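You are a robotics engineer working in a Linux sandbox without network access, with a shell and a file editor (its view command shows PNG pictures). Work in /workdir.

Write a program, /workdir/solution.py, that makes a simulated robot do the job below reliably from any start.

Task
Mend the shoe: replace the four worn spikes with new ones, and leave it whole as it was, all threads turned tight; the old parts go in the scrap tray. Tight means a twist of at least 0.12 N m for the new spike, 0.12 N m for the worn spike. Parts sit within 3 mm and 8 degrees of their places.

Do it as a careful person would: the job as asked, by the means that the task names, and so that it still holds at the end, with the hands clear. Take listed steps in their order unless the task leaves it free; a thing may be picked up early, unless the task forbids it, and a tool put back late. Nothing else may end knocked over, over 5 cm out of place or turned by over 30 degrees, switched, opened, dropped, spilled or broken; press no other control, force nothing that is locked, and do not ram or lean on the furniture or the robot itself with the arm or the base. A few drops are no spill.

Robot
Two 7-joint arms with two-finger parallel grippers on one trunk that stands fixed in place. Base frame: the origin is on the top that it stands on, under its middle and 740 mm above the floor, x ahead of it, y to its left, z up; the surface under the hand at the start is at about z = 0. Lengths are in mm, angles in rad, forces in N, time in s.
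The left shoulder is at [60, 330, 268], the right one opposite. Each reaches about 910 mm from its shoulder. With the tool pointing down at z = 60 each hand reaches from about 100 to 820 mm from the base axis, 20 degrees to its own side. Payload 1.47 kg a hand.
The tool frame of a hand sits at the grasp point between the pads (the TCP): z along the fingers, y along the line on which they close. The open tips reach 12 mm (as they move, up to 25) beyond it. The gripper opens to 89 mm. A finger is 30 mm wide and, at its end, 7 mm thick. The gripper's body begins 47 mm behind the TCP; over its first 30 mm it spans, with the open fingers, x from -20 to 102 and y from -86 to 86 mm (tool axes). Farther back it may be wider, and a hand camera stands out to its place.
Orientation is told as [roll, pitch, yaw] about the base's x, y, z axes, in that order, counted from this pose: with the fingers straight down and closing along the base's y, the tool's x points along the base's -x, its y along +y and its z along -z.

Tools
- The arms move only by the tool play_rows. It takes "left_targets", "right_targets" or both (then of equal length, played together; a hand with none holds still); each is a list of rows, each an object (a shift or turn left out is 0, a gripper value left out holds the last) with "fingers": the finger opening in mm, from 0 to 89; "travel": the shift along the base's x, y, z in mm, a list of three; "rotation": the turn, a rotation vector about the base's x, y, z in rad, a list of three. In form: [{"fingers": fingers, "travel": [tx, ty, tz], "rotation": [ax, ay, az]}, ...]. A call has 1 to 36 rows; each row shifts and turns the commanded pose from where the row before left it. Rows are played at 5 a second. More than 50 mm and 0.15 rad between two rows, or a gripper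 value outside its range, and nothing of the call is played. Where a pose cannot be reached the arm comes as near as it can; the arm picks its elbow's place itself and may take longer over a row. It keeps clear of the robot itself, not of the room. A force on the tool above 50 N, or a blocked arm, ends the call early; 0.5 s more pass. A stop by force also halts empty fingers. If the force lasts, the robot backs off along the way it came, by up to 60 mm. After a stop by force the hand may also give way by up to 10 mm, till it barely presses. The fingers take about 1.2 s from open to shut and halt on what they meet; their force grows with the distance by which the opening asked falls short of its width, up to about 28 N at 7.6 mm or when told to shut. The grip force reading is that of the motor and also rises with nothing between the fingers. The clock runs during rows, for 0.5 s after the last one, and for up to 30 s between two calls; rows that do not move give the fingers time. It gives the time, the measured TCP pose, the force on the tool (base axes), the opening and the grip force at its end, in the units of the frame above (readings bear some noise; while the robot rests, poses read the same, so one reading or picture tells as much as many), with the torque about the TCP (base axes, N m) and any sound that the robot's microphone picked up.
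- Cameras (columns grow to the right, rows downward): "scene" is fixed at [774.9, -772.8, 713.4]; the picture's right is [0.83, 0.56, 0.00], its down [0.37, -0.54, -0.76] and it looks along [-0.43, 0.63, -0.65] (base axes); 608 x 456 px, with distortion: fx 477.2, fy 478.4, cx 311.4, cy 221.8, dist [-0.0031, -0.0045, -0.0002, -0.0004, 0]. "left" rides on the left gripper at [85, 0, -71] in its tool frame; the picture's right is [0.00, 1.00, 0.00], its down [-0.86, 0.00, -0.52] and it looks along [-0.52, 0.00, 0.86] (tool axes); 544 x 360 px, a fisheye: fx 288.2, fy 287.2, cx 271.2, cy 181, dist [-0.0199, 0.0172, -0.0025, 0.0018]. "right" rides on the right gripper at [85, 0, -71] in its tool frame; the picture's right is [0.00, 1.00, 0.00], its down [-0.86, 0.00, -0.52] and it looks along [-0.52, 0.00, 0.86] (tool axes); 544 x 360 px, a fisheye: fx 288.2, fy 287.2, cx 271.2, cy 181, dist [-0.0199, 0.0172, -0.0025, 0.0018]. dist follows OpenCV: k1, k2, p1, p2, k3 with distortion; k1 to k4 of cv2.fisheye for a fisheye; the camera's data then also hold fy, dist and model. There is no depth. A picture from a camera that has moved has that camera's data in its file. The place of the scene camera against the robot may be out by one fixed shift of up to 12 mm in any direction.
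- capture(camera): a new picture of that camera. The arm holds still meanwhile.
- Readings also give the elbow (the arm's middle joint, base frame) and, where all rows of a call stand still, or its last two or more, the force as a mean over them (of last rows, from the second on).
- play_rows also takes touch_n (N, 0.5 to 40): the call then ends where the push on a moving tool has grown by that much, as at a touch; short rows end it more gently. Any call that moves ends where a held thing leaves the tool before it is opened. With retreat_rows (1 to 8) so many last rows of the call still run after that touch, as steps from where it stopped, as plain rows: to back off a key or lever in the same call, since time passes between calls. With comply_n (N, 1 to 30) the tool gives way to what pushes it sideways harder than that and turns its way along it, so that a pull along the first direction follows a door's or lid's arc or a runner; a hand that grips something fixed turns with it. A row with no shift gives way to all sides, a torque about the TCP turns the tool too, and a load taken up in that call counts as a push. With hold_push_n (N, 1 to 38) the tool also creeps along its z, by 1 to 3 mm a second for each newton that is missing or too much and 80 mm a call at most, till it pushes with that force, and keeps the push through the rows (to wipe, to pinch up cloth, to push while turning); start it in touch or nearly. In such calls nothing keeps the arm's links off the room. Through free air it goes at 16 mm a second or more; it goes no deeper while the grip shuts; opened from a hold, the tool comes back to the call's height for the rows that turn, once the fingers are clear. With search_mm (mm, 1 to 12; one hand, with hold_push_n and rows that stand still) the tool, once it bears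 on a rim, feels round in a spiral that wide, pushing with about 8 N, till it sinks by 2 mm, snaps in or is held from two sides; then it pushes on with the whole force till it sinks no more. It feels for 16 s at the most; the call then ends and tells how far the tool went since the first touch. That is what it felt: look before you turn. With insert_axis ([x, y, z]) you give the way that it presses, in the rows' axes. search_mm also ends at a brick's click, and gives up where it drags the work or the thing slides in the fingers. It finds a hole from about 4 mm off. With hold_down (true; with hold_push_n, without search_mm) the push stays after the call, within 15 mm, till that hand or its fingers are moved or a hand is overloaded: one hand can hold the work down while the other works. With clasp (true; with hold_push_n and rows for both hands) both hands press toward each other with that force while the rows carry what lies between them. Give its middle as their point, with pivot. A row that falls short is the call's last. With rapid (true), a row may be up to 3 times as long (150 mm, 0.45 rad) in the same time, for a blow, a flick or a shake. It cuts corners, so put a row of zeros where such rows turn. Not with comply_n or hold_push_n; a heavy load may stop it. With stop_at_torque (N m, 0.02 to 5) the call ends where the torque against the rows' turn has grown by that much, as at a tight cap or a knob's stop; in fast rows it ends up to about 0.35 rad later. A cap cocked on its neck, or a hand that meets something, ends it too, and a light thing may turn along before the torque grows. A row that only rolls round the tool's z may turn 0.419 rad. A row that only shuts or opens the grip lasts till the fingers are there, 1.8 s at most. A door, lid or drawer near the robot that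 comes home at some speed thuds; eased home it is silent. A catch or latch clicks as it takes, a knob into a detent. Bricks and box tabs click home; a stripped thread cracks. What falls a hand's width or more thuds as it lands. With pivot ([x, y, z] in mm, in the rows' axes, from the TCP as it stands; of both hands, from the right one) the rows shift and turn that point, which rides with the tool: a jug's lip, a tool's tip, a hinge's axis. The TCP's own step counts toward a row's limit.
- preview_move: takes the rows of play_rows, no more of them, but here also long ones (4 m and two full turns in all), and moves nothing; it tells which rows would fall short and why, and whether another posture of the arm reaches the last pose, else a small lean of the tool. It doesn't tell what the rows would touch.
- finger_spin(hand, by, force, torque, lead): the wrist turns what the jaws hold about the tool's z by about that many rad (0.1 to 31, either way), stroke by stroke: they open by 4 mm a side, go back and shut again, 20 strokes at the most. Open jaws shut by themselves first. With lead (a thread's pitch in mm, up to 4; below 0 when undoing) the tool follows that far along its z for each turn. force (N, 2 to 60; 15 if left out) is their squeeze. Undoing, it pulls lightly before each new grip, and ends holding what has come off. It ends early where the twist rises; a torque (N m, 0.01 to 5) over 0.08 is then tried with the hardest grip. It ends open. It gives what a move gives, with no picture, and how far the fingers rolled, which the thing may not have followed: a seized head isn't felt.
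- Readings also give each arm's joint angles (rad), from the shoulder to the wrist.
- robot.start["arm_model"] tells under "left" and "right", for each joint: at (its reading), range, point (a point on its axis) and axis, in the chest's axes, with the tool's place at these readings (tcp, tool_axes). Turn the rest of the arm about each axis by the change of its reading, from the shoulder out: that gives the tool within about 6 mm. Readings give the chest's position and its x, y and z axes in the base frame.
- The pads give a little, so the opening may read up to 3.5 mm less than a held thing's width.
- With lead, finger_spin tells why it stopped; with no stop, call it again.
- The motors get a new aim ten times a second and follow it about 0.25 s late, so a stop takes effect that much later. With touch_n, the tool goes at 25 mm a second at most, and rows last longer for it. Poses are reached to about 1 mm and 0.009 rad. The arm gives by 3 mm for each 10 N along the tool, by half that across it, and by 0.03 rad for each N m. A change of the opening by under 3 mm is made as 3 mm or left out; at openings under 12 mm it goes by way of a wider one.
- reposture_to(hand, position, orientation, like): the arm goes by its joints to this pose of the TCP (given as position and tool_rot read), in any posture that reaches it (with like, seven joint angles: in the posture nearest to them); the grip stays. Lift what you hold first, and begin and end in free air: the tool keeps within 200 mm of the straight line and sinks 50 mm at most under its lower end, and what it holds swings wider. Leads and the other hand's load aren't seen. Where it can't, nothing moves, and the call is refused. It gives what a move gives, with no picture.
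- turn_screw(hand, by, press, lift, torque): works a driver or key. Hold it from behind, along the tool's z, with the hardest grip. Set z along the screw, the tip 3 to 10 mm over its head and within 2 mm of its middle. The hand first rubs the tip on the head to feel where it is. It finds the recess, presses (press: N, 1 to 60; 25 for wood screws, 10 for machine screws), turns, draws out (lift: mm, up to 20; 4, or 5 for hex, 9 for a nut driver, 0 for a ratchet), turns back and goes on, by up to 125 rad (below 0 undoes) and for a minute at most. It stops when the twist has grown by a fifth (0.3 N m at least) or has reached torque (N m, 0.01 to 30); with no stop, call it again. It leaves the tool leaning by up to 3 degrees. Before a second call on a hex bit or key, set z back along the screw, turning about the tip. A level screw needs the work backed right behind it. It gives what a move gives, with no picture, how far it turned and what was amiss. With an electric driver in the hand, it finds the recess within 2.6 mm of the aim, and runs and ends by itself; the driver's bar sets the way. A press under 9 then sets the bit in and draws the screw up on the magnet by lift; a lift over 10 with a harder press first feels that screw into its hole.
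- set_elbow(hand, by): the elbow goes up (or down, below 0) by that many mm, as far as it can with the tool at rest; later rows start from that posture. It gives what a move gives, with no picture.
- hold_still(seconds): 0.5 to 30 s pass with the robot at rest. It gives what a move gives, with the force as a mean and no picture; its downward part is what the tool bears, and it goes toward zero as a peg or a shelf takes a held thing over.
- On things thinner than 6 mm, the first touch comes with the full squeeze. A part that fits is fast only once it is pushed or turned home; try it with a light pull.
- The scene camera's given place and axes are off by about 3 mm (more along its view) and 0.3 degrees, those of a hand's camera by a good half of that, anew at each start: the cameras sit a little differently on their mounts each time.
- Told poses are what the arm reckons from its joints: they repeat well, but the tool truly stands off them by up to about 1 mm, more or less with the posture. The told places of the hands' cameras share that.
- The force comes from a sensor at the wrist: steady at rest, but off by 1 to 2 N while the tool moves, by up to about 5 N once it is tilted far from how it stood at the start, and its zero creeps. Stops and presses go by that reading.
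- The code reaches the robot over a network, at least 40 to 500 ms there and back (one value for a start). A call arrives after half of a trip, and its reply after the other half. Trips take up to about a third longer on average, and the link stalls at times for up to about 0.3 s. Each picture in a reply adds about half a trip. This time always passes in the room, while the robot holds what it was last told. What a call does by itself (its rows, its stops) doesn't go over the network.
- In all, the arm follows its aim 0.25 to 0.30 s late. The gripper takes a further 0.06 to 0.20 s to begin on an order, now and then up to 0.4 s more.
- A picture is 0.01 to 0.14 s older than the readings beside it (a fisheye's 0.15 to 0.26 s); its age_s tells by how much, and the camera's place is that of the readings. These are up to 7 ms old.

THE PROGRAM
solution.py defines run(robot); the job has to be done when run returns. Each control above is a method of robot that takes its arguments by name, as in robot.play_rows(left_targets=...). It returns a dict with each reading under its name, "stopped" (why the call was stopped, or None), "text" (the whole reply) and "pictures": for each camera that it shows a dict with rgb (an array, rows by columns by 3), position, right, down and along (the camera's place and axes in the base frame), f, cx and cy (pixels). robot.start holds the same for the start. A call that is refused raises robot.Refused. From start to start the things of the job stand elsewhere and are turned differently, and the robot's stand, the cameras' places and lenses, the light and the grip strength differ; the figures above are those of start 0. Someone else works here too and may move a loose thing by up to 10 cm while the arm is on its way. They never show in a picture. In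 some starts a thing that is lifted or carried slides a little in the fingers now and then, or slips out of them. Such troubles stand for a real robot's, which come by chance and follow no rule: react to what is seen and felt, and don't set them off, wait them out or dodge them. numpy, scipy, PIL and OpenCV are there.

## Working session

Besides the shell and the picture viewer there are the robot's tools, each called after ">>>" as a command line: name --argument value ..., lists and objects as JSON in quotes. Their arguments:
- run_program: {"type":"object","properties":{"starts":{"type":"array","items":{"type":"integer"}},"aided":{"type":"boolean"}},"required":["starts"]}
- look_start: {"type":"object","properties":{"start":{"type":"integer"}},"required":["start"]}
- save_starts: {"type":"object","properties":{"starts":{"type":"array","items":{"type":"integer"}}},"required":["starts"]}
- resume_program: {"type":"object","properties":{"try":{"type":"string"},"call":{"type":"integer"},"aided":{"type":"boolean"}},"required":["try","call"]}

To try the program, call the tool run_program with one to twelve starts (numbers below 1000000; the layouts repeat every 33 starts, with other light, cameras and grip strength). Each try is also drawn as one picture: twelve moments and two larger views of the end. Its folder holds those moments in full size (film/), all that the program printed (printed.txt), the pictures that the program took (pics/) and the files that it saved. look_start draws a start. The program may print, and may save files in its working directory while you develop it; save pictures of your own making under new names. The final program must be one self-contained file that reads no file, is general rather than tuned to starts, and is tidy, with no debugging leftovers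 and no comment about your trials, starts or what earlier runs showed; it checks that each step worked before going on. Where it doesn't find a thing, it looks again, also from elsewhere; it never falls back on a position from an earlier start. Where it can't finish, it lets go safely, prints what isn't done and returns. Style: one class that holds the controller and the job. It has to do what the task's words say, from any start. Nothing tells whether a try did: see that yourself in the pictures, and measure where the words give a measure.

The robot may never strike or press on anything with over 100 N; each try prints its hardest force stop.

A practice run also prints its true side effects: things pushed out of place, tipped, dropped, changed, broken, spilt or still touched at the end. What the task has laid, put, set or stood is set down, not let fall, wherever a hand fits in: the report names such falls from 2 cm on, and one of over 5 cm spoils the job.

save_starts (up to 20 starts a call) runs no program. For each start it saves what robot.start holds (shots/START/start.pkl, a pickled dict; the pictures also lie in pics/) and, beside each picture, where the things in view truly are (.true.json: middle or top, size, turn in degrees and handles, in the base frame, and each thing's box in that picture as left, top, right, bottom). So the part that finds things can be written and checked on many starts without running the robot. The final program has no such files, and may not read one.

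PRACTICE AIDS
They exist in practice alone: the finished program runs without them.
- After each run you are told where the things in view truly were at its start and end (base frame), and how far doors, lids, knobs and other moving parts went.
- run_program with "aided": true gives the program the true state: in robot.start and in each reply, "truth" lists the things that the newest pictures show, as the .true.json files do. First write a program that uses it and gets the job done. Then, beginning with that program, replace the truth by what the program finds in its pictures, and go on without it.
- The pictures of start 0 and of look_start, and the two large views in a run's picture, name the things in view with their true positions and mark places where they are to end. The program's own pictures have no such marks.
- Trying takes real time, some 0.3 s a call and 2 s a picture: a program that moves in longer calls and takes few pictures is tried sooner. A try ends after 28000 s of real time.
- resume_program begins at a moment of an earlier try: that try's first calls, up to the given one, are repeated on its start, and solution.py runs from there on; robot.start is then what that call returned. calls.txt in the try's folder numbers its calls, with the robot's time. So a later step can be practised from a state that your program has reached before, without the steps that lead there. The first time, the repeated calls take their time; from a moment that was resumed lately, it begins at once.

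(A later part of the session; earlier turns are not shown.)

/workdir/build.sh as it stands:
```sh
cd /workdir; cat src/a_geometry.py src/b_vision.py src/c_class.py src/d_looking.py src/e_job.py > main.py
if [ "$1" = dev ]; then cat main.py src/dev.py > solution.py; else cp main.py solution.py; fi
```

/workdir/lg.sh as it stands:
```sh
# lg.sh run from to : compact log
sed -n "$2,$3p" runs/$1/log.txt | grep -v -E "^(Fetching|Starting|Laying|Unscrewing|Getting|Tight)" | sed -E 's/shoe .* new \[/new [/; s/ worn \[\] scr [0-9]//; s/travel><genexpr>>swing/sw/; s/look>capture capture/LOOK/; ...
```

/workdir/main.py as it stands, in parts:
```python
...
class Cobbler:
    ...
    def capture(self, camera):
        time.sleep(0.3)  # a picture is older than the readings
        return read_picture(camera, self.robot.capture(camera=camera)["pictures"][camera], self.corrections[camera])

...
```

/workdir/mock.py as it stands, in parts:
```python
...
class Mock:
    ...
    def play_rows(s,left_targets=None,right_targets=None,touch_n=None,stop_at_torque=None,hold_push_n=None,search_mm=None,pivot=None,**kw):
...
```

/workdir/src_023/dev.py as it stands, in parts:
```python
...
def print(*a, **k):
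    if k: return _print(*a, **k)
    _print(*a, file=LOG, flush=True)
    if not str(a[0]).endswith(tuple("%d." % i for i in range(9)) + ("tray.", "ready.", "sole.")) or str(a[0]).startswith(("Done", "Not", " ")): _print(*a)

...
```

```bash
cd /workdir; sh lg.sh 024_start121 346 370 230; echo ...; sh lg.sh 024_start121 421 560 230
```

```text
== fetching a new spike for socket 6
273 <genexpr>>swing>reposture r   t 622.1 p [505.7, 166.1, 377.2] F [0.5, 0.5, 0.3] w 36.0 q [0.466, 0.234, 0.394, 1.588, 0.012, 0.74, -0.908] 
274 <genexpr>>swing>reposture r   t 624.2 p [114.2, -12.1, 254.8] F [0.8, 0, 0.1] w 36.0 q [0.888, -0.586, 0.426, 2.447, 0.243, 1.244, -0.92] 
275 look_at>LOOK right
   new [[131, -36, 7]]
   locate 1 [130.83 -32.04  12.4 ] tilt 87 misfit 0.152 floor 0.0 truth [132, -33, 12] tilt 90 err [-1.17  0.96  0.4 ]
276 <genexpr>>swing>reposture r   t 632.0 p [130.4, -62.5, 260.5] F [0.5, 0.2, -0.1] w 36.0 q [0.925, -0.745, 0.302, 2.545, 0.208, 1.323, 2.667] 
277 look_at>LOOK right
   new [[132, -32, 7]]
   locate 2 [131.55 -32.33  13.14] tilt 96 misfit 0.174 floor 0.0 truth [132, -33, 12] tilt 90 err [-0.45  0.67  1.14]
278 <genexpr>>swing>reposture r   t 640.3 p [151.2, -165.9, 248.1] F [0.7, 0.1, -0.1] w 36.0 q [1.19, -0.932, 0.15, 2.691, -0.155, 1.541, -0.785] 
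279 <genexpr>>swing>reposture r   t 642.3 p [-71, -197.9, 283.4] F [0.5, 0, -0.1] w 36.0 q [1.255, -1.045, 0.19, 2.676, 0.63, 1.897, -1.082] 
280 <genexpr>>swing>reposture r   t 644.7 p [-93.9, -224.3, 194.3] F [0.7, 0.1, 0] w 36.0 q [2.365, -0.628, 0.239, 2.656, 0.028, 1.504, -1.861] 
281 <genexpr>>swing>reposture r   t 646.6 p [-41.6, -116.5, 173.3] F [0.4, 0.1, 0.1] w 36.0 q [1.635, -0.681, 0.93, 2.726, -0.176, 1.234, -1.756] 
282 look_at>LOOK right
   new [[142, -27, 7]]
   locate 3 [132.79 -31.58  13.06] tilt 95 misfit 0.153 floor 0.0 truth [132, -33, 12] tilt 90 err [0.79 1.42 1.06]
  That failed: no hand can get there.
283 back_off>release r 1x{'fingers': 36.0}  t 652.6 p [-41.7, -116.6, 173.3] F [0.4, 0.1, 0.3] w 36.0  
284 back_off>LOOK scene
   new [[133, -32, 13]]
285 back_off>LOOK right
   new [[142, -27, 7]]
== FAILED
...
== fetching a new spike for socket 6
312 <genexpr>>swing>reposture r   t 716.5 p [286.6, -246.6, 133.7] F [0.6, -0.2, -0.6] w 36.0 q [0.834, -0.286, -0.269, 2.602, -0.298, 1.285, 1.269] 
313 look_at>LOOK right
   new [[270, -315, 7], [131, -35, 7]]
   locate 1 [ 272.43 -312.72   11.2 ] tilt 55 misfit 0.090 floor 0.0 truth [272, -314, 11] tilt 51 err [0.43 1.28 0.2 ]
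314 <genexpr>>swing>reposture r   t 720.6 p [324.2, -343.4, 123.1] F [0.7, -0.1, -0.4] w 36.0 q [0.688, -0.082, -0.887, 2.433, 0.134, 1.33, 0.274] 
315 look_at>LOOK right
   new [[268, -312, 7]]
   locate 2 [ 273.26 -313.99   11.44] tilt 57 misfit 0.090 floor 0.0 truth [272, -314, 11] tilt 51 err [1.26 0.01 0.44]
316 <genexpr>>swing>reposture r   t 724.7 p [289.5, -355.8, 80.3] F [0.7, 0.2, -0.7] w 36.0 q [0.18, -0.201, -0.66, 2.728, 0.328, 1.059, 0.529] 
317 fetch>move r 1x{'travel': [0.21, -0.17, -0.07], 'rotation': [-0, -0, 0.01]} {'touch_n': 10.0} t 725.8 p [289.6, -355.8, 80.4] F [0.5, 0.1, -0.3] w 36.0  
318 fetch>LOOK right
   new [[269, -307, 7]]
   locate 3 [ 272.16 -314.54   10.71] tilt 50 misfit 0.103 floor 0.0 truth [272, -314, 11] tilt 51 err [ 0.16 -0.54 -0.29]
319 fetch>pick_up>move r 5x{'travel': [-1.87, 4.13, -6.73]} {'touch_n': 10.0} t 730.5 p [280.3, -335.9, 46.8] F [0.6, 0, -0.3] w 36.0  
320 fetch>pick_up>feel_toward r 14x{'travel': [-0.3, 0.82, -1.17]} {'touch_n': 5} t 734.4 p [277.5, -326, 32.5] F [0.6, -0.1, 0.8] w 36.0  ["stopped in row 14 (right hand): touch
321 fetch>pick_up>feel_toward r 3x{'travel': [-0.48, 0.51, -0.72]} {'touch_n': 5} t 736.1 p [277.2, -326.2, 32.3] F [0.5, 0, -0.4] w 36.0  ["stopped in row 3 (right hand): touch
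  That failed: a finger met something beside the spike.
322 back_off>release r 1x{'fingers': 36.0}  t 737.2 p [277.5, -326.2, 32.4] F [0.6, -0.2, -0.3] w 36.0  
323 back_off>withdraw r 7x{'travel': [1.79, -4.54, 7.05]} {'touch_n': 10.0} t 740.5 p [289.7, -358.2, 81.8] F [0.3, 0, -0.4] w 36.0  
324 back_off>LOOK scene
   new []
325 back_off>LOOK right
   new [[269, -307, 7]]
== FAILED
== fetching a new spike for socket 6
326 <genexpr>>swing>reposture r   t 745.0 p [293.2, -307.3, 132.1] F [0.4, 0, 0.1] w 36.0 q [0.386, -0.452, -0.305, 2.716, -0.105, 1.162, 0.183] 
327 look_at>LOOK right
   new [[269, -314, 7]]
   locate 1 [ 272.2  -312.89   11.06] tilt 54 misfit 0.081 floor 0.0 truth [272, -314, 11] tilt 51 err [0.2  1.11 0.06]
328 <genexpr>>swing>reposture r   t 750.4 p [314.9, -267.1, 122.1] F [0.4, -0.5, -0.4] w 36.0 q [0.253, -0.204, 0.208, 2.58, -0.25, 1.192, -2.032] 
329 look_at>LOOK right
   new [[272, -318, 7]]
   locate 2 [ 271.44 -312.55   10.9 ] tilt 52 misfit 0.083 floor 0.0 truth [272, -314, 11] tilt 51 err [-0.56  1.45 -0.1 ]
330 <genexpr>>swing>reposture r   t 754.3 p [284.9, -355.6, 79.8] F [0.1, -0.2, -0.3] w 36.0 q [-0.173, -0.204, -0.328, 2.761, 0.412, 1.063, -2.632] 
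331 fetch>move r 1x{'travel': [-0.42, 0.48, 0.43], 'rotation': [-0, -0, 0.01]} {'touch_n': 10.0} t 755.4 p [283.9, -354.8, 80.6] F [0.3, 0, -0.3] w 36.0  
332 fetch>LOOK right
   new [[272, -314, 7]]
   locate 3 [ 271.6  -313.12   10.86] tilt 52 misfit 0.079 floor 0.0 truth [272, -314, 11] tilt 51 err [-0.4   0.88 -0.14]
333 fetch>pick_up>move r 4x{'travel': [-1.49, 5.26, -8.29]} {'touch_n': 10.0} t 760.2 p [277.6, -333.2, 47.5] F [0.4, 0.1, 0] w 36.0  
334 fetch>pick_up>feel_toward r 14x{'travel': [-0.22, 0.74, -1.18]} {'touch_n': 5} t 764.0 p [275.5, -324.8, 32.6] F [0.4, -0.2, -0.2] w 36.4  ["stopped in row 14 (right hand): touch
335 fetch>pick_up>feel_toward r 2x{'travel': [-0.47, 1.01, -0.78]} {'touch_n': 5} t 765.3 p [275.1, -323.5, 32.1] F [1.6, -1.9, 1.9] w 36.4  
336 fetch>pick_up>shut r 1x{'fingers': 0}  t 767.2 p [275.8, -323.7, 32.6] F [0, -2.9, 7.3] w 23.9  
337 fetch>pick_up>withdraw r 6x{'travel': [1.68, -5.5, 8.18]} {'touch_n': 10.0} t 770.6 p [284.8, -356.3, 80] F [0.2, 0, -0.2] w 23.9  
338 look_in_hand>LOOK right
   new []
   inside [-3.23  0.   24.31] axis [-0.28 -0.01 -0.96] truth [281, -345, 58] tilt 47 err [ 0.48 -0.49  0.24]
== starting a new spike in socket 6
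339 <genexpr>>swing>reposture r   t 774.1 p [314.6, -267.2, 122.4] F [0.5, -0.2, -0.6] w 23.9 q [0.187, -0.208, 0.272, 2.578, -0.237, 1.194, -2.035] 
340 <genexpr>>swing>reposture r   t 776.3 p [425.1, -236.9, 107.1] F [0.3, 0.2, -0.3] w 23.9 q [0.33, -0.237, -0.086, 2.782, -0.283, 0.332, -2.644] 
341 set_aside>put_down>move r 6x{'travel': [2.9, 0.06, -9.56]} {'touch_n': 10.0} t 779.6 p [442.9, -236.1, 50] F [0.3, 0.1, -0.4] w 23.9  
342 set_aside>put_down>feel_toward r 26x{'travel': [-0.01, -0.02, -1.47]} {'touch_n': 3.0} t 783.2 p [443.7, -236, 33.1] F [0.2, 0.1, -0.1] w 23.9  ["stopped in row 13 (right hand): touch
343 set_aside>put_down>feel_toward r 15x{'travel': [-0.08, -0.04, -1.43]} {'touch_n': 3.0} t 784.7 p [443.4, -235.8, 33.1] F [0.3, -0.1, 0.1] w 23.9  ["stopped in row 3 (right hand): touch
344 set_aside>put_down>release r 1x{'fingers': 36.0}  t 786.2 p [443.4, -235.8, 33] F [0.1, 0.1, -0.3] w 36.0  
345 set_aside>put_down>move r 2x{'travel': [-0.44, -0.38, 8.36]} {'touch_n': 10.0} t 787.8 p [441.4, -236.7, 49.1] F [0.3, 0, -0.6] w 36.0  
346 set_aside>put_down>withdraw r 4x{'travel': [-2.81, 0.01, 9.6]} {'touch_n': 10.0} t 790.4 p [430, -236.8, 87.8] F [0.1, -0.1, -0.3] w 36.0  
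== fetching a new spike for socket 6
347 <genexpr>>swing>reposture r   t 792.4 p [465.4, -242.4, 137.2] F [0.1, -0.2, -0.4] w 36.0 q [-0.127, -0.054, 0.339, 2.379, 0.026, 0.817, -2.426] 
348 look_at>LOOK right
   new [[455, -236, 7]]
   locate 1 [ 454.14 -235.71    7.  ] tilt 0 misfit 0.036 floor 0.0 truth [455, -236, 7] tilt 0 err [-0.86  0.29  0.  ]
349 <genexpr>>swing>reposture r   t 795.4 p [454.4, -235.9, 89.2] F [0.4, -0.2, -0.4] w 36.0 q [-0.11, 0.021, 0.344, 2.464, -0.014, 0.654, -2.635] 
350 fetch>move r 1x{'travel': [-0.26, 0.19, 0.3]} {'touch_n': 10.0} t 796.5 p [454.4, -235.7, 89.7] F [0.2, -0.1, -0.4] w 36.0  
351 fetch>LOOK right
   new [[455, -236, 7]]
   locate 2 [ 454.63 -235.71    7.  ] tilt 0 misfit 0.042 floor 0.0 truth [455, -236, 7] tilt 0 err [-0.37  0.29  0.  ]
352 fetch>pick_up>move r 5x{'travel': [0.05, -0, -8.04]} {'touch_n': 10.0} t 800.1 p [453.8, -235.7, 49.9] F [0.1, 0.1, -0.3] w 36.0  
353 fetch>pick_up>feel_toward r 14x{'travel': [0.06, -0, -1.46]} {'touch_n': 5} t 803.8 p [455, -235.6, 28.3] F [0, 0, -0.6] w 36.0  
354 fetch>pick_up>shut r 1x{'fingers': 0}  t 805.5 p [455.3, -235.6, 28.5] F [0.3, -0.1, -0.1] w 24.8  
355 fetch>pick_up>withdraw r 7x{'travel': [-0.02, 0.01, 8.57]} {'touch_n': 10.0} t 808.8 p [455.8, -235.9, 89.4] F [0.1, 0, -0.4] w 24.8  
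356 look_in_hand>LOOK right
   new []
   inside [ 0.68  0.   21.5 ] axis [-0.  0. -1.] truth [455, -235, 68] tilt 0 err [ 0.22 -0.7  -0.1 ]
== starting a new spike in socket 6
357 <genexpr>>swing>reposture r   t 813.1 p [159.2, 129.4, 225.3] F [0, -0.4, -0.2] w 24.5 q [0.473, 0.005, 0.887, 2.046, -0.007, 1.089, -2.824] 
358 insert>move r 5x{'travel': [-0.35, 0.15, -8.76]} {'touch_n': 10.0} t 816.8 p [155.6, 130.8, 182] F [0.2, -0.2, -0.3] w 24.5  
359 look_in_hand>LOOK right
   new []
   inside [ 0.68  0.   21.5 ] axis [-0.  0. -1.] truth [156, 131, 162] tilt 0 err [-0.76 -0.9  -1.49]
360 insert>start_thread>move r 1x{'travel': [2.23, -0.16, -6.5], 'rotation': [0.01, -0, 0]} {'touch_n': 10.0} t 819.0 p [158.1, 129.8, 175.3] F [0.3, 0, -0.1] w 24.5  
361 insert>start_thread>feel_toward r 11x{'travel': [-0.02, 0.08, -1.44]} {'touch_n': 3.0} t 821.8 p [158.3, 130.9, 164.4] F [0.4, -0.6, 0.1] w 24.5  ["stopped in row 9 (right hand): touch
362 insert>move r 2x{'travel': [0, 0, 5]} {'touch_n': 10.0} t 823.1 p [158.3, 131, 164.1] F [0.4, 0, -1.2] w 23.9  ["stopped in row 2 (right hand): touch
  That failed: the hand met something on its way.
363 back_off>withdraw r 5x{'travel': [0.03, 0.02, 8]} {'touch_n': 10.0} t 824.5 p [158.3, 131, 164] F [0.5, -0.2, -0.7] w 23.9  ["stopped in row 2 (right hand): touch
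364 back_off>withdraw r 5x{'travel': [0.03, 0.02, 8.02]} {'touch_n': 10.0} t 826.0 p [158.1, 130.6, 163.8] F [0.1, 0, -1] w 24.5  ["stopped in row 2 (right hand): touch
365 back_off>LOOK scene
   new []
366 back_off>LOOK right
   new []
== FAILED
== starting a new spike in socket 6
367 <genexpr>>swing>reposture r   t 830.2 p [158, 130.3, 163.9] F [0.1, 0.7, -1.3] w 24.5 q [0.494, 0.12, 0.885, 2.143, -0.112, 0.923, -2.747] ['stops so far: 1, the hardest at 70 N', 'stopped (right hand): the force on the tool p
368 <genexpr>>swing>reposture r   t 831.4 p [158, 130.4, 163.9] F [-0.2, 0.3, -0.4] w 24.5 q [0.496, 0.122, 0.885, 2.142, -0.117, 0.927, -2.751] ['stops so far: 1, the hardest at 70 N']
  That failed: stopped (right hand): the force on the tool passed its limit at 70 N (the readings are from after the stop)
369 back_off>withdraw r 5x{'travel': [0.01, -0.01, 8]} {'touch_n': 10.0} t 832.8 p [158.1, 130.4, 164.1] F [0.1, 0.6, -0.3] w 24.5  ['stops so far: 1, the hardest at 70 N', "stopped in row 2 (right hand): touch
370 back_off>withdraw r 4x{'travel': [-0.01, -0.01, 9.95]} {'touch_n': 10.0} t 835.3 p [158.2, 131.1, 203.2] F [0.1, 0.2, -0.4] w 24.5  ['stops so far: 1, the hardest at 70 N']
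371 back_off>LOOK scene
   new []
372 back_off>LOOK right
   new []
== FAILED
== starting a new spike in socket 6
373 <genexpr>>swing>reposture r   t 839.9 p [399.2, 215.8, 243.1] F [0, 0.3, -0.5] w 24.5 q [0.304, 0.393, 0.785, 1.773, -0.304, 0.672, -2.386] ['stops so far: 1, the hardest at 70 N']
374 <genexpr>>swing>reposture r   t 842.3 p [417.6, -25.8, 106.2] F [0.2, 0.2, -0.4] w 24.5 q [-0.105, 0.251, 0.829, 2.204, -0.26, 0.784, -2.248] ['stops so far: 1, the hardest at 70 N']
375 set_aside>put_down>move r 6x{'travel': [0.08, -0.16, -9.95]} {'touch_n': 10.0} t 846.4 p [419.3, -28.4, 46.6] F [0.2, -0.2, 0.1] w 24.5  ['stops so far: 1, the hardest at 70 N']
376 set_aside>put_down>feel_toward r 26x{'travel': [-0.05, 0.06, -1.47]} {'touch_n': 3.0} t 850.5 p [419.4, -27, 26.6] F [0.4, 0, 0] w 24.5  ['stops so far: 1, the hardest at 70 N', "stopped in row 16 (right hand): touch
377 set_aside>put_down>release r 1x{'fingers': 36.0}  t 852.0 p [419.3, -26.9, 26.5] F [0.2, 0.1, -0.4] w 36.0  ['stops so far: 1, the hardest at 70 N']
378 set_aside>put_down>move r 3x{'travel': [-0.41, 0.05, 6.67]} {'touch_n': 10.0} t 853.8 p [417, -26.4, 46.6] F [0.1, 0, -0.2] w 36.0  ['stops so far: 1, the hardest at 70 N']
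379 set_aside>put_down>withdraw r 4x{'travel': [0.02, 0, 10]} {'touch_n': 10.0} t 856.3 p [417.3, -26.8, 86.9] F [0.5, 0.2, -0.3] w 36.0  ['stops so far: 1, the hardest at 70 N']
== fetching a new spike for socket 6
380 <genexpr>>swing>reposture r   t 859.1 p [419.4, -40.8, 136] F [0.4, 0.2, -0.1] w 36.0 q [0.054, 0.113, 0.634, 2.213, -0.094, 0.838, -0.822] ['stops so far: 1, the hardest at 70 N']
381 look_at>LOOK right
   new [[418, -28, 7]]
   locate 1 [418.01 -27.27   7.  ] tilt 0 misfit 0.040 floor 0.0 truth [418, -27, 7] tilt 0 err [ 0.01 -0.27  0.  ]
382 <genexpr>>swing>reposture r   t 863.2 p [417.9, -26.9, 89.6] F [0.1, -0.2, -0.3] w 36.0 q [-0.059, 0.283, 0.777, 2.217, -0.295, 0.745, -1.965] ['stops so far: 1, the hardest at 70 N']
383 fetch>move r 1x{'travel': [0.11, -0.37, -0.1]} {'touch_n': 10.0} t 864.3 p [418.2, -27.2, 89.8] F [0, 0, -0.1] w 36.0  ['stops so far: 1, the hardest at 70 N']
384 fetch>LOOK right
   new [[419, -28, 7]]
   locate 2 [418.13 -27.36   7.  ] tilt 0 misfit 0.043 floor 0.0 truth [418, -27, 7] tilt 0 err [ 0.13 -0.36  0.  ]
385 fetch>pick_up>move r 5x{'travel': [-0.01, -0.03, -8.06]} {'touch_n': 10.0} t 867.9 p [418.4, -27.9, 49.3] F [0.1, 0.4, -0.4] w 36.0  ['stops so far: 1, the hardest at 70 N']
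386 fetch>pick_up>feel_toward r 14x{'travel': [-0.02, 0.04, -1.41]} {'touch_n': 5} t 871.6 p [418.2, -27.7, 29.6] F [0, 0, -0.3] w 36.0  ['stops so far: 1, the hardest at 70 N']
387 fetch>pick_up>shut r 1x{'fingers': 0}  t 873.1 p [418.2, -27.7, 29.6] F [0, 0, 0.1] w 24.8  ['stops so far: 1, the hardest at 70 N']
388 fetch>pick_up>withdraw r 7x{'travel': [0.03, 0.03, 8.57]} {'touch_n': 10.0} t 876.4 p [417.8, -27.4, 89.5] F [-0.1, -0.1, -0.5] w 24.8  ['stops so far: 1, the hardest at 70 N']
389 look_in_hand>LOOK right
   new []
   inside [ 0.11  0.   22.6 ] axis [ 0. -0. -1.] truth [418, -28, 67] tilt 0 err [-0.37  0.6  -0.1 ]
== starting a new spike in socket 6
390 <genexpr>>swing>reposture r   t 879.7 p [398.5, 216.6, 244.4] F [0.2, 0.3, 0] w 24.8 q [0.307, 0.394, 0.785, 1.768, -0.305, 0.679, -2.382] ['stops so far: 1, the hardest at 70 N']
391 <genexpr>>swing>reposture r   t 883.0 p [166.4, 128.5, 222.9] F [0.1, 0, -0.4] w 24.8 q [0.38, 0.016, 0.965, 2.047, -0.012, 1.084, -0.508] ['stops so far: 1, the hardest at 70 N']
392 <genexpr>>swing>reposture r   t 884.1 p [157.4, 130.1, 225.8] F [0.2, -0.1, -0.3] w 24.8 q [0.391, 0.007, 0.972, 2.044, -0.005, 1.091, -0.466] ['stops so far: 1, the hardest at 70 N']
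393 insert>move r 5x{'travel': [0.01, -0.02, -8.64]} {'touch_n': 10.0} t 886.7 p [156.8, 130, 182.5] F [0.2, -0.2, -0.2] w 24.8  ['stops so far: 1, the hardest at 70 N']
```

```bash
cd /workdir; sed -n 425,520p runs/023_start121/calls.txt | awk '{printf "%s %s %s; ", $1,$2,substr($4,1,4)}'; echo; cat > solution.py <<'E'
def run(robot):
    print(robot.start["text"][:1500])
    for t in robot.start.get("truth") or []:
        if t["name"] == "new spike": print(t)
E
python - <<'E'
from PIL import Image
names=['085_right','091_right','197_right','219_right','222_right','420_right']
W=Image.new('RGB',(480*3,400*2))
for i,n in enumerate(names):
    W.paste(Image.open(f'runs/023_start121/pics/{n}.png').crop((210,180,330,280)).resize((480,400),Image.LANCZOS),(480*(i%3),400*(i//3)))
W.save('m121.png')
E
```

```text
425 1016.8 play; 426 1018.5 play; 427 1022.9 repo; 428 1024.5 repo; 429 1025.2 capt; 430 1028.9 play; 431 1033.0 play; 432 1034.3 play; 433 1036.0 play; 434 1037.7 play; 435 1038.4 capt; 436 1041.4 repo; 437 1045.4 repo; 438 1046.0 capt; 439 1051.9 play; 440 1057.0 repo; 441 1059.1 repo; 442 1061.2 repo; 443 1063.3 repo; 444 1066.4 play; 445 1068.1 play; 446 1073.0 play; 447 1073.7 capt; 448 1075.0 capt; 449 1077.6 repo; 450 1079.7 repo; 451 1081.7 repo; 452 1082.3 capt; 453 1087.5 play; 454 1092.5 repo; 455 1095.6 play; 456 1097.3 play; 457 1102.2 play; 458 1102.9 capt; 459 1104.2 capt; 460 1108.2 repo; 461 1108.9 capt; 462 1114.6 play; 463 1119.8 repo; 464 1122.0 repo; 465 1125.1 play; 466 1126.8 play; 467 1131.7 play; 468 1132.4 capt; 469 1133.7 capt; 470 1137.1 repo; 471 1139.5 repo; 472 1140.2 capt; 473 1146.7 play; 474 1150.9 repo; 475 1152.9 repo; 476 1156.0 play; 477 1157.8 play; 478 1162.8 play; 479 1163.5 capt; 480 1164.8 capt; 481 1167.3 repo; 482 1171.2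 repo; 483 1174.1 repo; 484 1174.8 capt; 485 1180.6 play; 486 1182.7 repo; 487 1184.7 repo; 488 1186.2 repo; 489 1189.5 play; 490 1191.2 play; 491 1196.1 play; 492 1196.8 capt; 493 1198.1 capt; 494 1200.8 repo; 495 1203.5 repo; 496 1204.2 capt; 497 1210.4 play; 498 1213.6 repo; 499 1215.0 repo; 500 1216.6 repo; 501 1219.8 play; 502 1221.5 play; 503 1226.4 play; 504 1227.1 capt; 505 1228.5 capt; 506 1232.3 repo; 507 1233.9 repo; 508 1234.5 capt; 509 1240.2 play; 510 1241.8 repo; 511 1244.7 repo; 512 1247.8 play; 513 1249.5 play; 514 1254.4 play; 515 1255.1 capt; 516 1256.5 capt; 517 1258.6 repo; 518 1260.7 repo; 519 1261.4 capt; 520 1267.1 play; 
```

>>> resume_program --try "023_start121" --call 183 --aided true

```text
start 121: the program ran to its end; ended at 446 s after 0 calls; force stops 0; side effects: sp new1 is still touched; picture: runs/025_start121/film.png
truly, at the start (base frame, mm): new spike middle [89.0, -163.0, 7.0], turned -53.0 degrees; new spike middle [217.0, 130.0, 141.0], turned -90.0 degrees; new spike middle [162.0, 78.0, 141.0], turned -90.0 degrees; new spike middle [69.0, 122.0, 7.0], turned 14.0 degrees; new spike middle [167.0, -22.0, 141.0], turned -90.0 degrees; new spike middle [218.0, -22.0, 141.0], turned -90.0 degrees; new spike middle [272.0, -314.0, 11.0], turned -50.0 degrees; worn spike middle [186.0, 176.0, 140.0], turned -90.0 degrees; worn spike middle [158.0, 130.0, 140.0], turned -90.0 degrees; worn spike middle [218.0, 78.0, 140.0], turned -90.0 degrees; worn spike middle [193.0, -72.0, 140.0], turned -90.0 degrees; scrap top [218.0, 247.0, 4.0], turned 38.0 degrees; scrap tray middle [218.0, 247.0, 15.0], turned 38.0 degrees
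truly, at the end (base frame, mm): new spike middle [106.0, -35.0, 7.0], turned 91.0 degrees; new spike middle [216.0, 79.0, 161.0], turned -172.0 degrees; new spike middle [217.0, 130.0, 141.0], turned -90.0 degrees; new spike middle [162.0, 78.0, 141.0], turned -90.0 degrees; new spike middle [193.0, -72.0, 141.0], turned -40.0 degrees; new spike middle [167.0, -22.0, 141.0], turned -90.0 degrees; new spike middle [218.0, -22.0, 141.0], turned -90.0 degrees; new spike middle [272.0, -314.0, 11.0], turned -50.0 degrees; worn spike middle [186.0, 176.0, 140.0], turned -90.0 degrees; worn spike middle [158.0, 130.0, 140.0], turned -90.0 degrees; worn spike middle [194.0, 254.0, 10.0], turned -85.0 degrees; worn spike middle [245.0, 274.0, 10.0], turned -105.0 degrees; scrap top [218.0, 247.0, 4.0], turned 38.0 degrees; scrap tray middle [218.0, 247.0, 15.0], turned 38.0 degrees; spike block middle [277.0, -242.0, 8.0], turned -73.0 degrees
taken
{'name': 'new spike', 'centre': [106.0, -35.0, 7.0], 'size': [25.0, 25.0, 14.0], 'yaw': 91.0, 'tilt': 0, 'foot_top_z': [0.0, 15.0]}
{'name': 'new spike', 'centre': [216.0, 79.0, 161.0], 'size': [25.0, 25.0, 14.0], 'yaw': -172.0, 'tilt': 0, 'foot_top_z': [154.0, 168.0]}
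{'name': 'new spike', 'centre': [217.0, 130.0, 141.0], 'size': [25.0, 25.0, 14.0], 'yaw': -90.0, 'tilt': 0, 'foot_top_z': [134.0, 148.0]}
{'name': 'new spike', 'centre': [162.0, 78.0, 141.0], 'size': [25.0, 25.0, 14.0], 'yaw': -90.0, 'tilt': 0, 'foot_top_z': [134.0, 148.0]}
{'name': 'new spike', 'centre': [193.0, -72.0, 141.0], 'size': [25.0, 25.0, 14.0], 'yaw': -40.0, 'tilt': 0, 'foot_top_z': [134.0, 148.0]}
{'name': 'new spike', 'centre': [167.0, -22.0, 141.0], 'size': [25.0, 25.0, 14.0], 'yaw': -90.0, 'tilt': 0, 'foot_top_z': [134.0, 148.0]}
{'name': 'new spike', 'centre': [218.0, -22.0, 141.0], 'size': [25.0, 25.0, 14.0], 'yaw': -90.0, 'tilt': 0, 'foot_top_z': [134.0, 148.0]}
{'name': 'new spike', 'centre': [272.0, -314.0, 11.0], 'size': [25.0, 25.0, 14.0], 'yaw': -50.0, 'tilt': 51, 'foot_top_z': [-5.0, 28.0]}
```

View /workdir/m121.png

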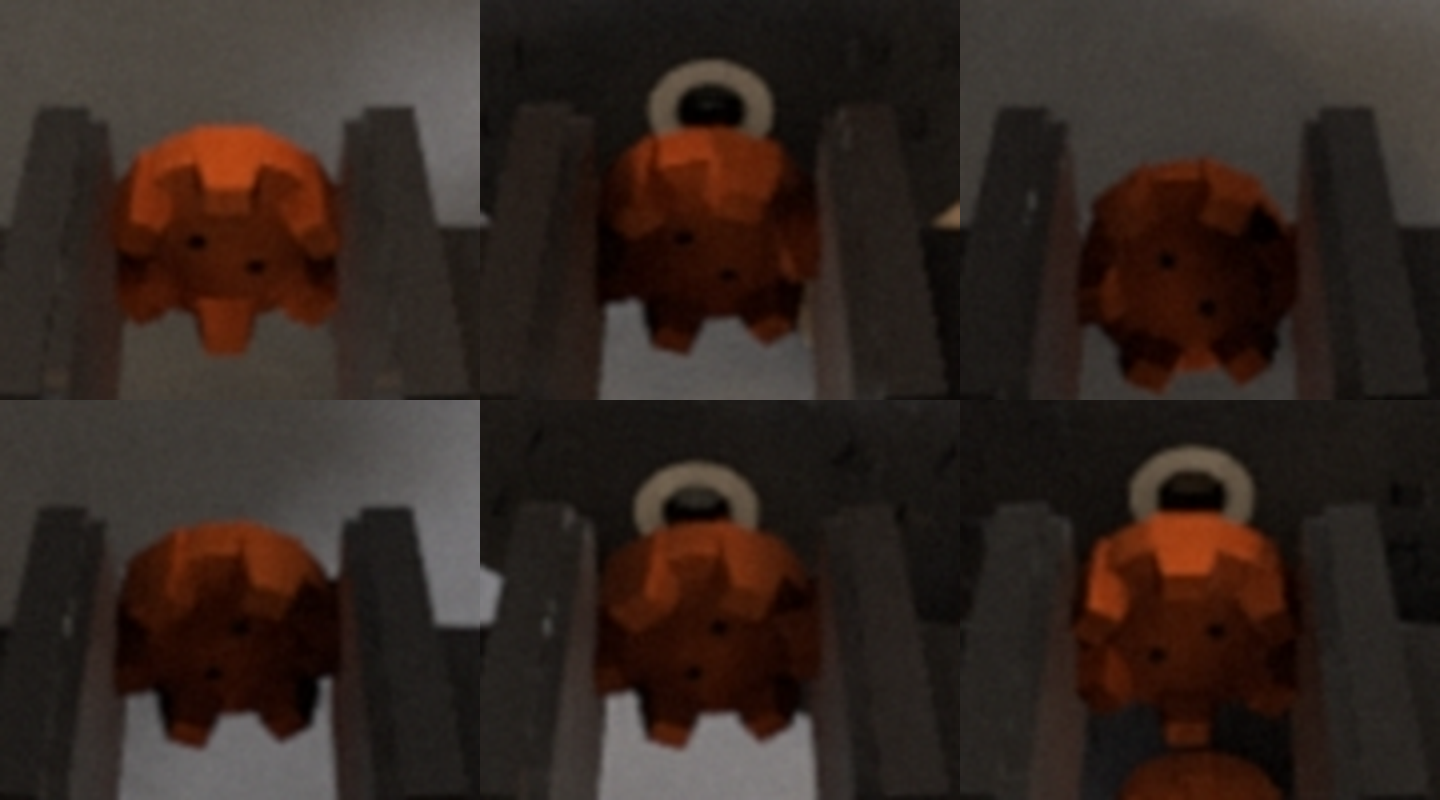

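```bash
cd /workdir; cat > solution.py <<'E'
def show(tag, o):
    extra = [l for l in o["text"].split("\n") if l and not l.startswith(("left_", "right_", "chest", "time", "right joints", "left joints", "truth"))]
    print(tag, o["right_position"], o["right_tool_rot"], o["right_force"], o["right_torque"], o["right_grip_width"], extra)
def spike(o):
    for t in o.get("truth") or []:
        if t["name"] == "new spike" and abs(t["centre"][0]-218)<20 and abs(t["centre"][1]-78)<20: print(t)
def run(robot):
    import math
    show("start", robot.start)
    spike(robot.capture(camera="right"))
    P = lambda rows, **k: robot.play_rows(right_targets=rows, **k)
    show("search", P([{}]*2, hold_push_n=8, search_mm=5)); spike(robot.capture(camera="right"))
    show("down", P([{"travel":[0,0,-1.5]}]))
    show("twist", P([{"rotation":[0,0,-0.14],"travel":[0,0,-0.067]}]*15)); spike(robot.capture(camera="right"))
    show("up", P([{"travel":[0,0,1.0]}]))
    show("pull", P([{"travel":[0,0,1.3]}]*3)); spike(robot.capture(camera="right"))
E
```

```text
(no output)
```

>>> resume_program --try "023_start121" --call 185 --aided true

```text
start 121: the program ran to its end; ended at 474 s after 9 calls; force stops 0; side effects: sp new1 is still touched; picture: runs/026_start121/film.png
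truly, at the start (base frame, mm): new spike middle [89.0, -163.0, 7.0], turned -53.0 degrees; new spike middle [217.0, 130.0, 141.0], turned -90.0 degrees; new spike middle [162.0, 78.0, 141.0], turned -90.0 degrees; new spike middle [69.0, 122.0, 7.0], turned 14.0 degrees; new spike middle [167.0, -22.0, 141.0], turned -90.0 degrees; new spike middle [218.0, -22.0, 141.0], turned -90.0 degrees; new spike middle [272.0, -314.0, 11.0], turned -50.0 degrees; worn spike middle [186.0, 176.0, 140.0], turned -90.0 degrees; worn spike middle [158.0, 130.0, 140.0], turned -90.0 degrees; worn spike middle [218.0, 78.0, 140.0], turned -90.0 degrees; worn spike middle [193.0, -72.0, 140.0], turned -90.0 degrees; scrap top [218.0, 247.0, 4.0], turned 38.0 degrees; scrap tray middle [218.0, 247.0, 15.0], turned 38.0 degrees
truly, at the end (base frame, mm): new spike middle [218.0, 78.0, 143.0], turned 77.0 degrees; new spike middle [217.0, 130.0, 141.0], turned -90.0 degrees; new spike middle [162.0, 78.0, 141.0], turned -90.0 degrees; new spike middle [193.0, -72.0, 141.0], turned -40.0 degrees; new spike middle [218.0, -22.0, 141.0], turned -90.0 degrees; new spike middle [272.0, -314.0, 11.0], turned -50.0 degrees; worn spike middle [186.0, 176.0, 140.0], turned -90.0 degrees; worn spike middle [158.0, 130.0, 140.0], turned -90.0 degrees; worn spike middle [194.0, 254.0, 10.0], turned -85.0 degrees; worn spike middle [245.0, 274.0, 10.0], turned -105.0 degrees; scrap top [218.0, 247.0, 4.0], turned 38.0 degrees; scrap tray middle [218.0, 247.0, 15.0], turned 38.0 degrees; spike block middle [277.0, -242.0, 8.0], turned -73.0 degrees
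start [218.8, 78.3, 165.5] [0.002, 0.005, 0.525] [0.8, 0.7, 0.1] [-0.12, -0.06, -0.02] 23.9 ["stopped in row 10 (right hand): the force on the tool changed by as much as was asked; the commanded pose now lies on the row's line, as far along as the tool got"]
{'name': 'new spike', 'centre': [218.0, 78.0, 144.0], 'size': [25.0, 25.0, 14.0], 'yaw': -164.0, 'tilt': 0, 'foot_top_z': [137.0, 151.0]}
search [218.4, 77.7, 165.6] [0.03, -0.012, 0.529] [0.2, -0.2, 0.7] [0.01, 0.02, -0.02] 23.9 ['the right tool went since the first touch: [-0.4, -0.9, -0.1]', 'stopped in row 2 (right hand): it sank and bears again, or is held from two sides; the commanded pose is now the measured one']
{'name': 'new spike', 'centre': [218.0, 78.0, 144.0], 'size': [25.0, 25.0, 14.0], 'yaw': -164.0, 'tilt': 2, 'foot_top_z': [136.0, 152.0]}
down [218.6, 78.0, 165.6] [0.03, -0.014, 0.529] [0.4, -0.3, 2.8] [-0.02, 0.04, -0.01] 23.9 []
twist [217.8, 77.8, 164.2] [0.016, -0.011, -1.569] [-1.7, -0.8, 4.6] [0.06, 0.33, 0.0] 24.5 []
{'name': 'new spike', 'centre': [218.0, 78.0, 143.0], 'size': [25.0, 25.0, 14.0], 'yaw': 77.0, 'tilt': 1, 'foot_top_z': [136.0, 150.0]}
up [217.8, 77.9, 164.1] [0.016, -0.009, -1.569] [-1.8, 1.2, 2.6] [0.09, 0.37, 0.0] 24.5 []
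pull [217.7, 77.9, 164.2] [0.017, -0.007, -1.57] [-0.2, 6.4, -7.4] [0.22, 0.35, 0.0] 24.5 []
{'name': 'new spike', 'centre': [218.0, 78.0, 143.0], 'size': [25.0, 25.0, 14.0], 'yaw': 77.0, 'tilt': 1, 'foot_top_z': [136.0, 150.0]}
```

```bash
cd /workdir; cp solution.py probe1.py; sh build.sh; ls runs | tail -3; cat runs/026_start121/printed.txt
```

```text
025_start121
026_start121
m4
start [218.8, 78.3, 165.5] [0.002, 0.005, 0.525] [0.8, 0.7, 0.1] [-0.12, -0.06, -0.02] 23.9 ["stopped in row 10 (right hand): the force on the tool changed by as much as was asked; the commanded pose now lies on the row's line, as far along as the tool got"]
{'name': 'new spike', 'centre': [218.0, 78.0, 144.0], 'size': [25.0, 25.0, 14.0], 'yaw': -164.0, 'tilt': 0, 'foot_top_z': [137.0, 151.0]}
search [218.4, 77.7, 165.6] [0.03, -0.012, 0.529] [0.2, -0.2, 0.7] [0.01, 0.02, -0.02] 23.9 ['the right tool went since the first touch: [-0.4, -0.9, -0.1]', 'stopped in row 2 (right hand): it sank and bears again, or is held from two sides; the commanded pose is now the measured one']
{'name': 'new spike', 'centre': [218.0, 78.0, 144.0], 'size': [25.0, 25.0, 14.0], 'yaw': -164.0, 'tilt': 2, 'foot_top_z': [136.0, 152.0]}
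down [218.6, 78.0, 165.6] [0.03, -0.014, 0.529] [0.4, -0.3, 2.8] [-0.02, 0.04, -0.01] 23.9 []
twist [217.8, 77.8, 164.2] [0.016, -0.011, -1.569] [-1.7, -0.8, 4.6] [0.06, 0.33, 0.0] 24.5 []
{'name': 'new spike', 'centre': [218.0, 78.0, 143.0], 'size': [25.0, 25.0, 14.0], 'yaw': 77.0, 'tilt': 1, 'foot_top_z': [136.0, 150.0]}
up [217.8, 77.9, 164.1] [0.016, -0.009, -1.569] [-1.8, 1.2, 2.6] [0.09, 0.37, 0.0] 24.5 []
pull [217.7, 77.9, 164.2] [0.017, -0.007, -1.57] [-0.2, 6.4, -7.4] [0.22, 0.35, 0.0] 24.5 []
{'name': 'new spike', 'centre': [218.0, 78.0, 143.0], 'size': [25.0, 25.0, 14.0], 'yaw': 77.0, 'tilt': 1, 'foot_top_z': [136.0, 150.0]}
```

```bash
cd /workdir; cat > solution.py <<'E'
def show(tag, o):
    extra = [l for l in o["text"].split("\n") if l and not l.startswith(("left_", "right_", "chest", "time", "right joints", "left joints", "truth"))]
    print(tag, o["time"], o["right_position"], o["right_tool_rot"], o["right_force"], o["right_torque"], o["right_grip_width"], extra)
def spike(o):
    for t in o.get("truth") or []:
        if t["name"] == "new spike" and abs(t["centre"][0]-218)<20 and abs(t["centre"][1]-78)<20: print(t)
def run(robot):
    show("start", robot.start)
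    spike(robot.capture(camera="right"))
E
cp solution.py probe2.py
```

```text
(no output)
```

>>> resume_program --try "023_start121" --call 186 --aided true

```text
start 121: the program ran to its end; ended at 458 s after 1 calls; force stops 0; side effects: sp new1 is still touched; picture: runs/027_start121/film.png
truly, at the start (base frame, mm): new spike middle [89.0, -163.0, 7.0], turned -53.0 degrees; new spike middle [217.0, 130.0, 141.0], turned -90.0 degrees; new spike middle [162.0, 78.0, 141.0], turned -90.0 degrees; new spike middle [69.0, 122.0, 7.0], turned 14.0 degrees; new spike middle [167.0, -22.0, 141.0], turned -90.0 degrees; new spike middle [218.0, -22.0, 141.0], turned -90.0 degrees; new spike middle [272.0, -314.0, 11.0], turned -50.0 degrees; worn spike middle [186.0, 176.0, 140.0], turned -90.0 degrees; worn spike middle [158.0, 130.0, 140.0], turned -90.0 degrees; worn spike middle [218.0, 78.0, 140.0], turned -90.0 degrees; worn spike middle [193.0, -72.0, 140.0], turned -90.0 degrees; scrap top [218.0, 247.0, 4.0], turned 38.0 degrees; scrap tray middle [218.0, 247.0, 15.0], turned 38.0 degrees
truly, at the end (base frame, mm): new spike middle [106.0, -35.0, 7.0], turned 91.0 degrees; new spike middle [218.0, 78.0, 144.0], turned -164.0 degrees; new spike middle [217.0, 130.0, 141.0], turned -90.0 degrees; new spike middle [162.0, 78.0, 141.0], turned -90.0 degrees; new spike middle [193.0, -72.0, 141.0], turned -40.0 degrees; new spike middle [167.0, -22.0, 141.0], turned -90.0 degrees; new spike middle [218.0, -22.0, 141.0], turned -90.0 degrees; new spike middle [272.0, -314.0, 11.0], turned -50.0 degrees; worn spike middle [186.0, 176.0, 140.0], turned -90.0 degrees; worn spike middle [158.0, 130.0, 140.0], turned -90.0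 degrees; worn spike middle [194.0, 254.0, 10.0], turned -85.0 degrees; worn spike middle [245.0, 274.0, 10.0], turned -105.0 degrees; scrap top [218.0, 247.0, 4.0], turned 38.0 degrees; scrap tray middle [218.0, 247.0, 15.0], turned 38.0 degrees; spike block middle [277.0, -242.0, 8.0], turned -73.0 degrees
start 457.5 [218.6, 78.1, 165.4] [0.01, -0.002, 0.527] [0.9, 1.4, 0.5] [-0.1, -0.01, -0.03] 23.9 ['the right tool went since the first touch: [-0.1, -0.4, -0.2]', 'stopped in row 2 (right hand): it sank and bears again, or is held from two sides; the commanded pose is now the measured one']
{'name': 'new spike', 'centre': [218.0, 78.0, 144.0], 'size': [25.0, 25.0, 14.0], 'yaw': -164.0, 'tilt': 0, 'foot_top_z': [137.0, 151.0]}
```

>>> resume_program --try "023_start121" --call 190 --aided true

```text
start 121: the program ran to its end; ended at 466 s after 1 calls; force stops 0; side effects: sp new1 is still touched; picture: runs/028_start121/film.png
truly, at the start (base frame, mm): new spike middle [89.0, -163.0, 7.0], turned -53.0 degrees; new spike middle [217.0, 130.0, 141.0], turned -90.0 degrees; new spike middle [162.0, 78.0, 141.0], turned -90.0 degrees; new spike middle [69.0, 122.0, 7.0], turned 14.0 degrees; new spike middle [167.0, -22.0, 141.0], turned -90.0 degrees; new spike middle [218.0, -22.0, 141.0], turned -90.0 degrees; new spike middle [272.0, -314.0, 11.0], turned -50.0 degrees; worn spike middle [186.0, 176.0, 140.0], turned -90.0 degrees; worn spike middle [158.0, 130.0, 140.0], turned -90.0 degrees; worn spike middle [218.0, 78.0, 140.0], turned -90.0 degrees; worn spike middle [193.0, -72.0, 140.0], turned -90.0 degrees; scrap top [218.0, 247.0, 4.0], turned 38.0 degrees; scrap tray middle [218.0, 247.0, 15.0], turned 38.0 degrees
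truly, at the end (base frame, mm): new spike middle [218.0, 78.0, 143.0], turned 78.0 degrees; new spike middle [217.0, 130.0, 141.0], turned -90.0 degrees; new spike middle [162.0, 78.0, 141.0], turned -90.0 degrees; new spike middle [193.0, -72.0, 141.0], turned -40.0 degrees; new spike middle [218.0, -22.0, 141.0], turned -90.0 degrees; new spike middle [272.0, -314.0, 11.0], turned -50.0 degrees; worn spike middle [186.0, 176.0, 140.0], turned -90.0 degrees; worn spike middle [158.0, 130.0, 140.0], turned -90.0 degrees; worn spike middle [194.0, 254.0, 10.0], turned -85.0 degrees; worn spike middle [245.0, 274.0, 10.0], turned -105.0 degrees; scrap top [218.0, 247.0, 4.0], turned 38.0 degrees; scrap tray middle [218.0, 247.0, 15.0], turned 38.0 degrees; spike block middle [277.0, -242.0, 8.0], turned -73.0 degrees
start 465.2 [217.6, 79.6, 163.6] [0.014, -0.026, -1.578] [18.9, -22.6, 3.4] [-0.31, -0.02, 0.24] 24.5 []
{'name': 'new spike', 'centre': [218.0, 78.0, 143.0], 'size': [25.0, 25.0, 14.0], 'yaw': 78.0, 'tilt': 1, 'foot_top_z': [136.0, 150.0]}
```

```bash
cd /workdir; sh build.sh
```

```text
(no output)
```

```bash
cd /workdir; sed -i 's/o\["right_grip_width"\], extra/o["right_grip_width"], o["right_joint angles"], extra/' probe2.py; cp probe2.py solution.py
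```

```text
(no output)
```

>>> resume_program --try "023_start121" --call 188 --aided true

```text
start 121: the program ran to its end; ended at 463 s after 1 calls; force stops 0; side effects: sp new1 is still touched; picture: runs/029_start121/film.png
truly, at the start (base frame, mm): new spike middle [89.0, -163.0, 7.0], turned -53.0 degrees; new spike middle [217.0, 130.0, 141.0], turned -90.0 degrees; new spike middle [162.0, 78.0, 141.0], turned -90.0 degrees; new spike middle [69.0, 122.0, 7.0], turned 14.0 degrees; new spike middle [167.0, -22.0, 141.0], turned -90.0 degrees; new spike middle [218.0, -22.0, 141.0], turned -90.0 degrees; new spike middle [272.0, -314.0, 11.0], turned -50.0 degrees; worn spike middle [186.0, 176.0, 140.0], turned -90.0 degrees; worn spike middle [158.0, 130.0, 140.0], turned -90.0 degrees; worn spike middle [218.0, 78.0, 140.0], turned -90.0 degrees; worn spike middle [193.0, -72.0, 140.0], turned -90.0 degrees; scrap top [218.0, 247.0, 4.0], turned 38.0 degrees; scrap tray middle [218.0, 247.0, 15.0], turned 38.0 degrees
truly, at the end (base frame, mm): new spike middle [218.0, 78.0, 143.0], turned 78.0 degrees; new spike middle [217.0, 130.0, 141.0], turned -90.0 degrees; new spike middle [162.0, 78.0, 141.0], turned -90.0 degrees; new spike middle [193.0, -72.0, 141.0], turned -40.0 degrees; new spike middle [218.0, -22.0, 141.0], turned -90.0 degrees; new spike middle [272.0, -314.0, 11.0], turned -50.0 degrees; worn spike middle [186.0, 176.0, 140.0], turned -90.0 degrees; worn spike middle [158.0, 130.0, 140.0], turned -90.0 degrees; worn spike middle [194.0, 254.0, 10.0], turned -85.0 degrees; worn spike middle [245.0, 274.0, 10.0], turned -105.0 degrees; scrap top [218.0, 247.0, 4.0], turned 38.0 degrees; scrap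 tray middle [218.0, 247.0, 15.0], turned 38.0 degrees; spike block middle [277.0, -242.0, 8.0], turned -73.0 degrees
start 462.5 [217.5, 79.5, 163.6] [0.014, -0.026, -1.576] [17.4, -28.0, 13.7] [-0.4, 0.04, 0.27] 24.5 [2.353, -0.019, -1.136, 2.241, -0.051, 0.93, -0.319] []
{'name': 'new spike', 'centre': [218.0, 78.0, 143.0], 'size': [25.0, 25.0, 14.0], 'yaw': 78.0, 'tilt': 1, 'foot_top_z': [136.0, 150.0]}
```

>>> resume_program --try "023_start121" --call 192 --aided true

```text
start 121: the program ran to its end; ended at 469 s after 1 calls; force stops 0; side effects: sp new1 is still touched; picture: runs/030_start121/film.png
truly, at the start (base frame, mm): new spike middle [89.0, -163.0, 7.0], turned -53.0 degrees; new spike middle [217.0, 130.0, 141.0], turned -90.0 degrees; new spike middle [162.0, 78.0, 141.0], turned -90.0 degrees; new spike middle [69.0, 122.0, 7.0], turned 14.0 degrees; new spike middle [167.0, -22.0, 141.0], turned -90.0 degrees; new spike middle [218.0, -22.0, 141.0], turned -90.0 degrees; new spike middle [272.0, -314.0, 11.0], turned -50.0 degrees; worn spike middle [186.0, 176.0, 140.0], turned -90.0 degrees; worn spike middle [158.0, 130.0, 140.0], turned -90.0 degrees; worn spike middle [218.0, 78.0, 140.0], turned -90.0 degrees; worn spike middle [193.0, -72.0, 140.0], turned -90.0 degrees; scrap top [218.0, 247.0, 4.0], turned 38.0 degrees; scrap tray middle [218.0, 247.0, 15.0], turned 38.0 degrees
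truly, at the end (base frame, mm): new spike middle [218.0, 78.0, 143.0], turned 124.0 degrees; new spike middle [217.0, 130.0, 141.0], turned -90.0 degrees; new spike middle [162.0, 78.0, 141.0], turned -90.0 degrees; new spike middle [193.0, -72.0, 141.0], turned -40.0 degrees; new spike middle [167.0, -22.0, 141.0], turned -90.0 degrees; new spike middle [218.0, -22.0, 141.0], turned -90.0 degrees; new spike middle [272.0, -314.0, 11.0], turned -50.0 degrees; worn spike middle [186.0, 176.0, 140.0], turned -90.0 degrees; worn spike middle [158.0, 130.0, 140.0], turned -90.0 degrees; worn spike middle [194.0, 254.0, 10.0], turned -85.0 degrees; worn spike middle [245.0, 274.0, 10.0], turned -105.0 degrees; scrap top [218.0, 247.0, 4.0], turned 38.0 degrees; scrap tray middle [218.0, 247.0, 15.0], turned 38.0 degrees; spike block middle [277.0, -242.0, 8.0], turned -73.0 degrees
start 467.8 [210.9, 88.6, 165.9] [0.019, 0.0, -1.571] [9.8, 0.6, -5.7] [0.11, 0.01, 0.09] 37.6 [2.354, -0.023, -1.117, 2.241, -0.049, 0.904, -0.305] []
{'name': 'new spike', 'centre': [218.0, 78.0, 143.0], 'size': [25.0, 25.0, 14.0], 'yaw': 124.0, 'tilt': 0, 'foot_top_z': [136.0, 151.0]}
```

>>> resume_program --try "023_start121" --call 194 --aided true

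```text
start 121: the program ran to its end; ended at 473 s after 1 calls; force stops 0; side effects: none; picture: runs/031_start121/film.png
truly, at the start (base frame, mm): new spike middle [89.0, -163.0, 7.0], turned -53.0 degrees; new spike middle [217.0, 130.0, 141.0], turned -90.0 degrees; new spike middle [162.0, 78.0, 141.0], turned -90.0 degrees; new spike middle [69.0, 122.0, 7.0], turned 14.0 degrees; new spike middle [167.0, -22.0, 141.0], turned -90.0 degrees; new spike middle [218.0, -22.0, 141.0], turned -90.0 degrees; new spike middle [272.0, -314.0, 11.0], turned -50.0 degrees; worn spike middle [186.0, 176.0, 140.0], turned -90.0 degrees; worn spike middle [158.0, 130.0, 140.0], turned -90.0 degrees; worn spike middle [218.0, 78.0, 140.0], turned -90.0 degrees; worn spike middle [193.0, -72.0, 140.0], turned -90.0 degrees; scrap top [218.0, 247.0, 4.0], turned 38.0 degrees; scrap tray middle [218.0, 247.0, 15.0], turned 38.0 degrees
truly, at the end (base frame, mm): new spike middle [106.0, -35.0, 7.0], turned 91.0 degrees; new spike middle [216.0, 83.0, 146.0], turned -49.0 degrees; new spike middle [217.0, 130.0, 141.0], turned -90.0 degrees; new spike middle [162.0, 78.0, 141.0], turned -90.0 degrees; new spike middle [193.0, -72.0, 141.0], turned -40.0 degrees; new spike middle [167.0, -22.0, 141.0], turned -90.0 degrees; new spike middle [218.0, -22.0, 141.0], turned -90.0 degrees; new spike middle [272.0, -314.0, 11.0], turned -50.0 degrees; worn spike middle [186.0, 176.0, 140.0], turned -90.0 degrees; worn spike middle [158.0, 130.0, 140.0], turned -90.0 degrees; worn spike middle [194.0, 254.0, 10.0], turned -85.0 degrees; worn spike middle [245.0, 274.0, 10.0], turned -105.0 degrees; scrap top [218.0, 247.0, 4.0], turned 38.0 degrees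; scrap tray middle [218.0, 247.0, 15.0], turned 38.0 degrees; spike block middle [277.0, -242.0, 8.0], turned -73.0 degrees
start 472.5 [219.1, 91.4, 179.6] [0.005, 0.0, 0.553] [0.3, 0.0, 0.2] [0.01, 0.03, -0.02] 35.6 [2.56, -0.042, -1.342, 2.197, -0.045, 0.951, -2.45] []
{'name': 'new spike', 'centre': [216.0, 83.0, 146.0], 'size': [25.0, 25.0, 14.0], 'yaw': -49.0, 'tilt': 26, 'foot_top_z': [133.0, 159.0]}
```

```bash
cd /workdir; sh build.sh
```

```text
(no output)
```

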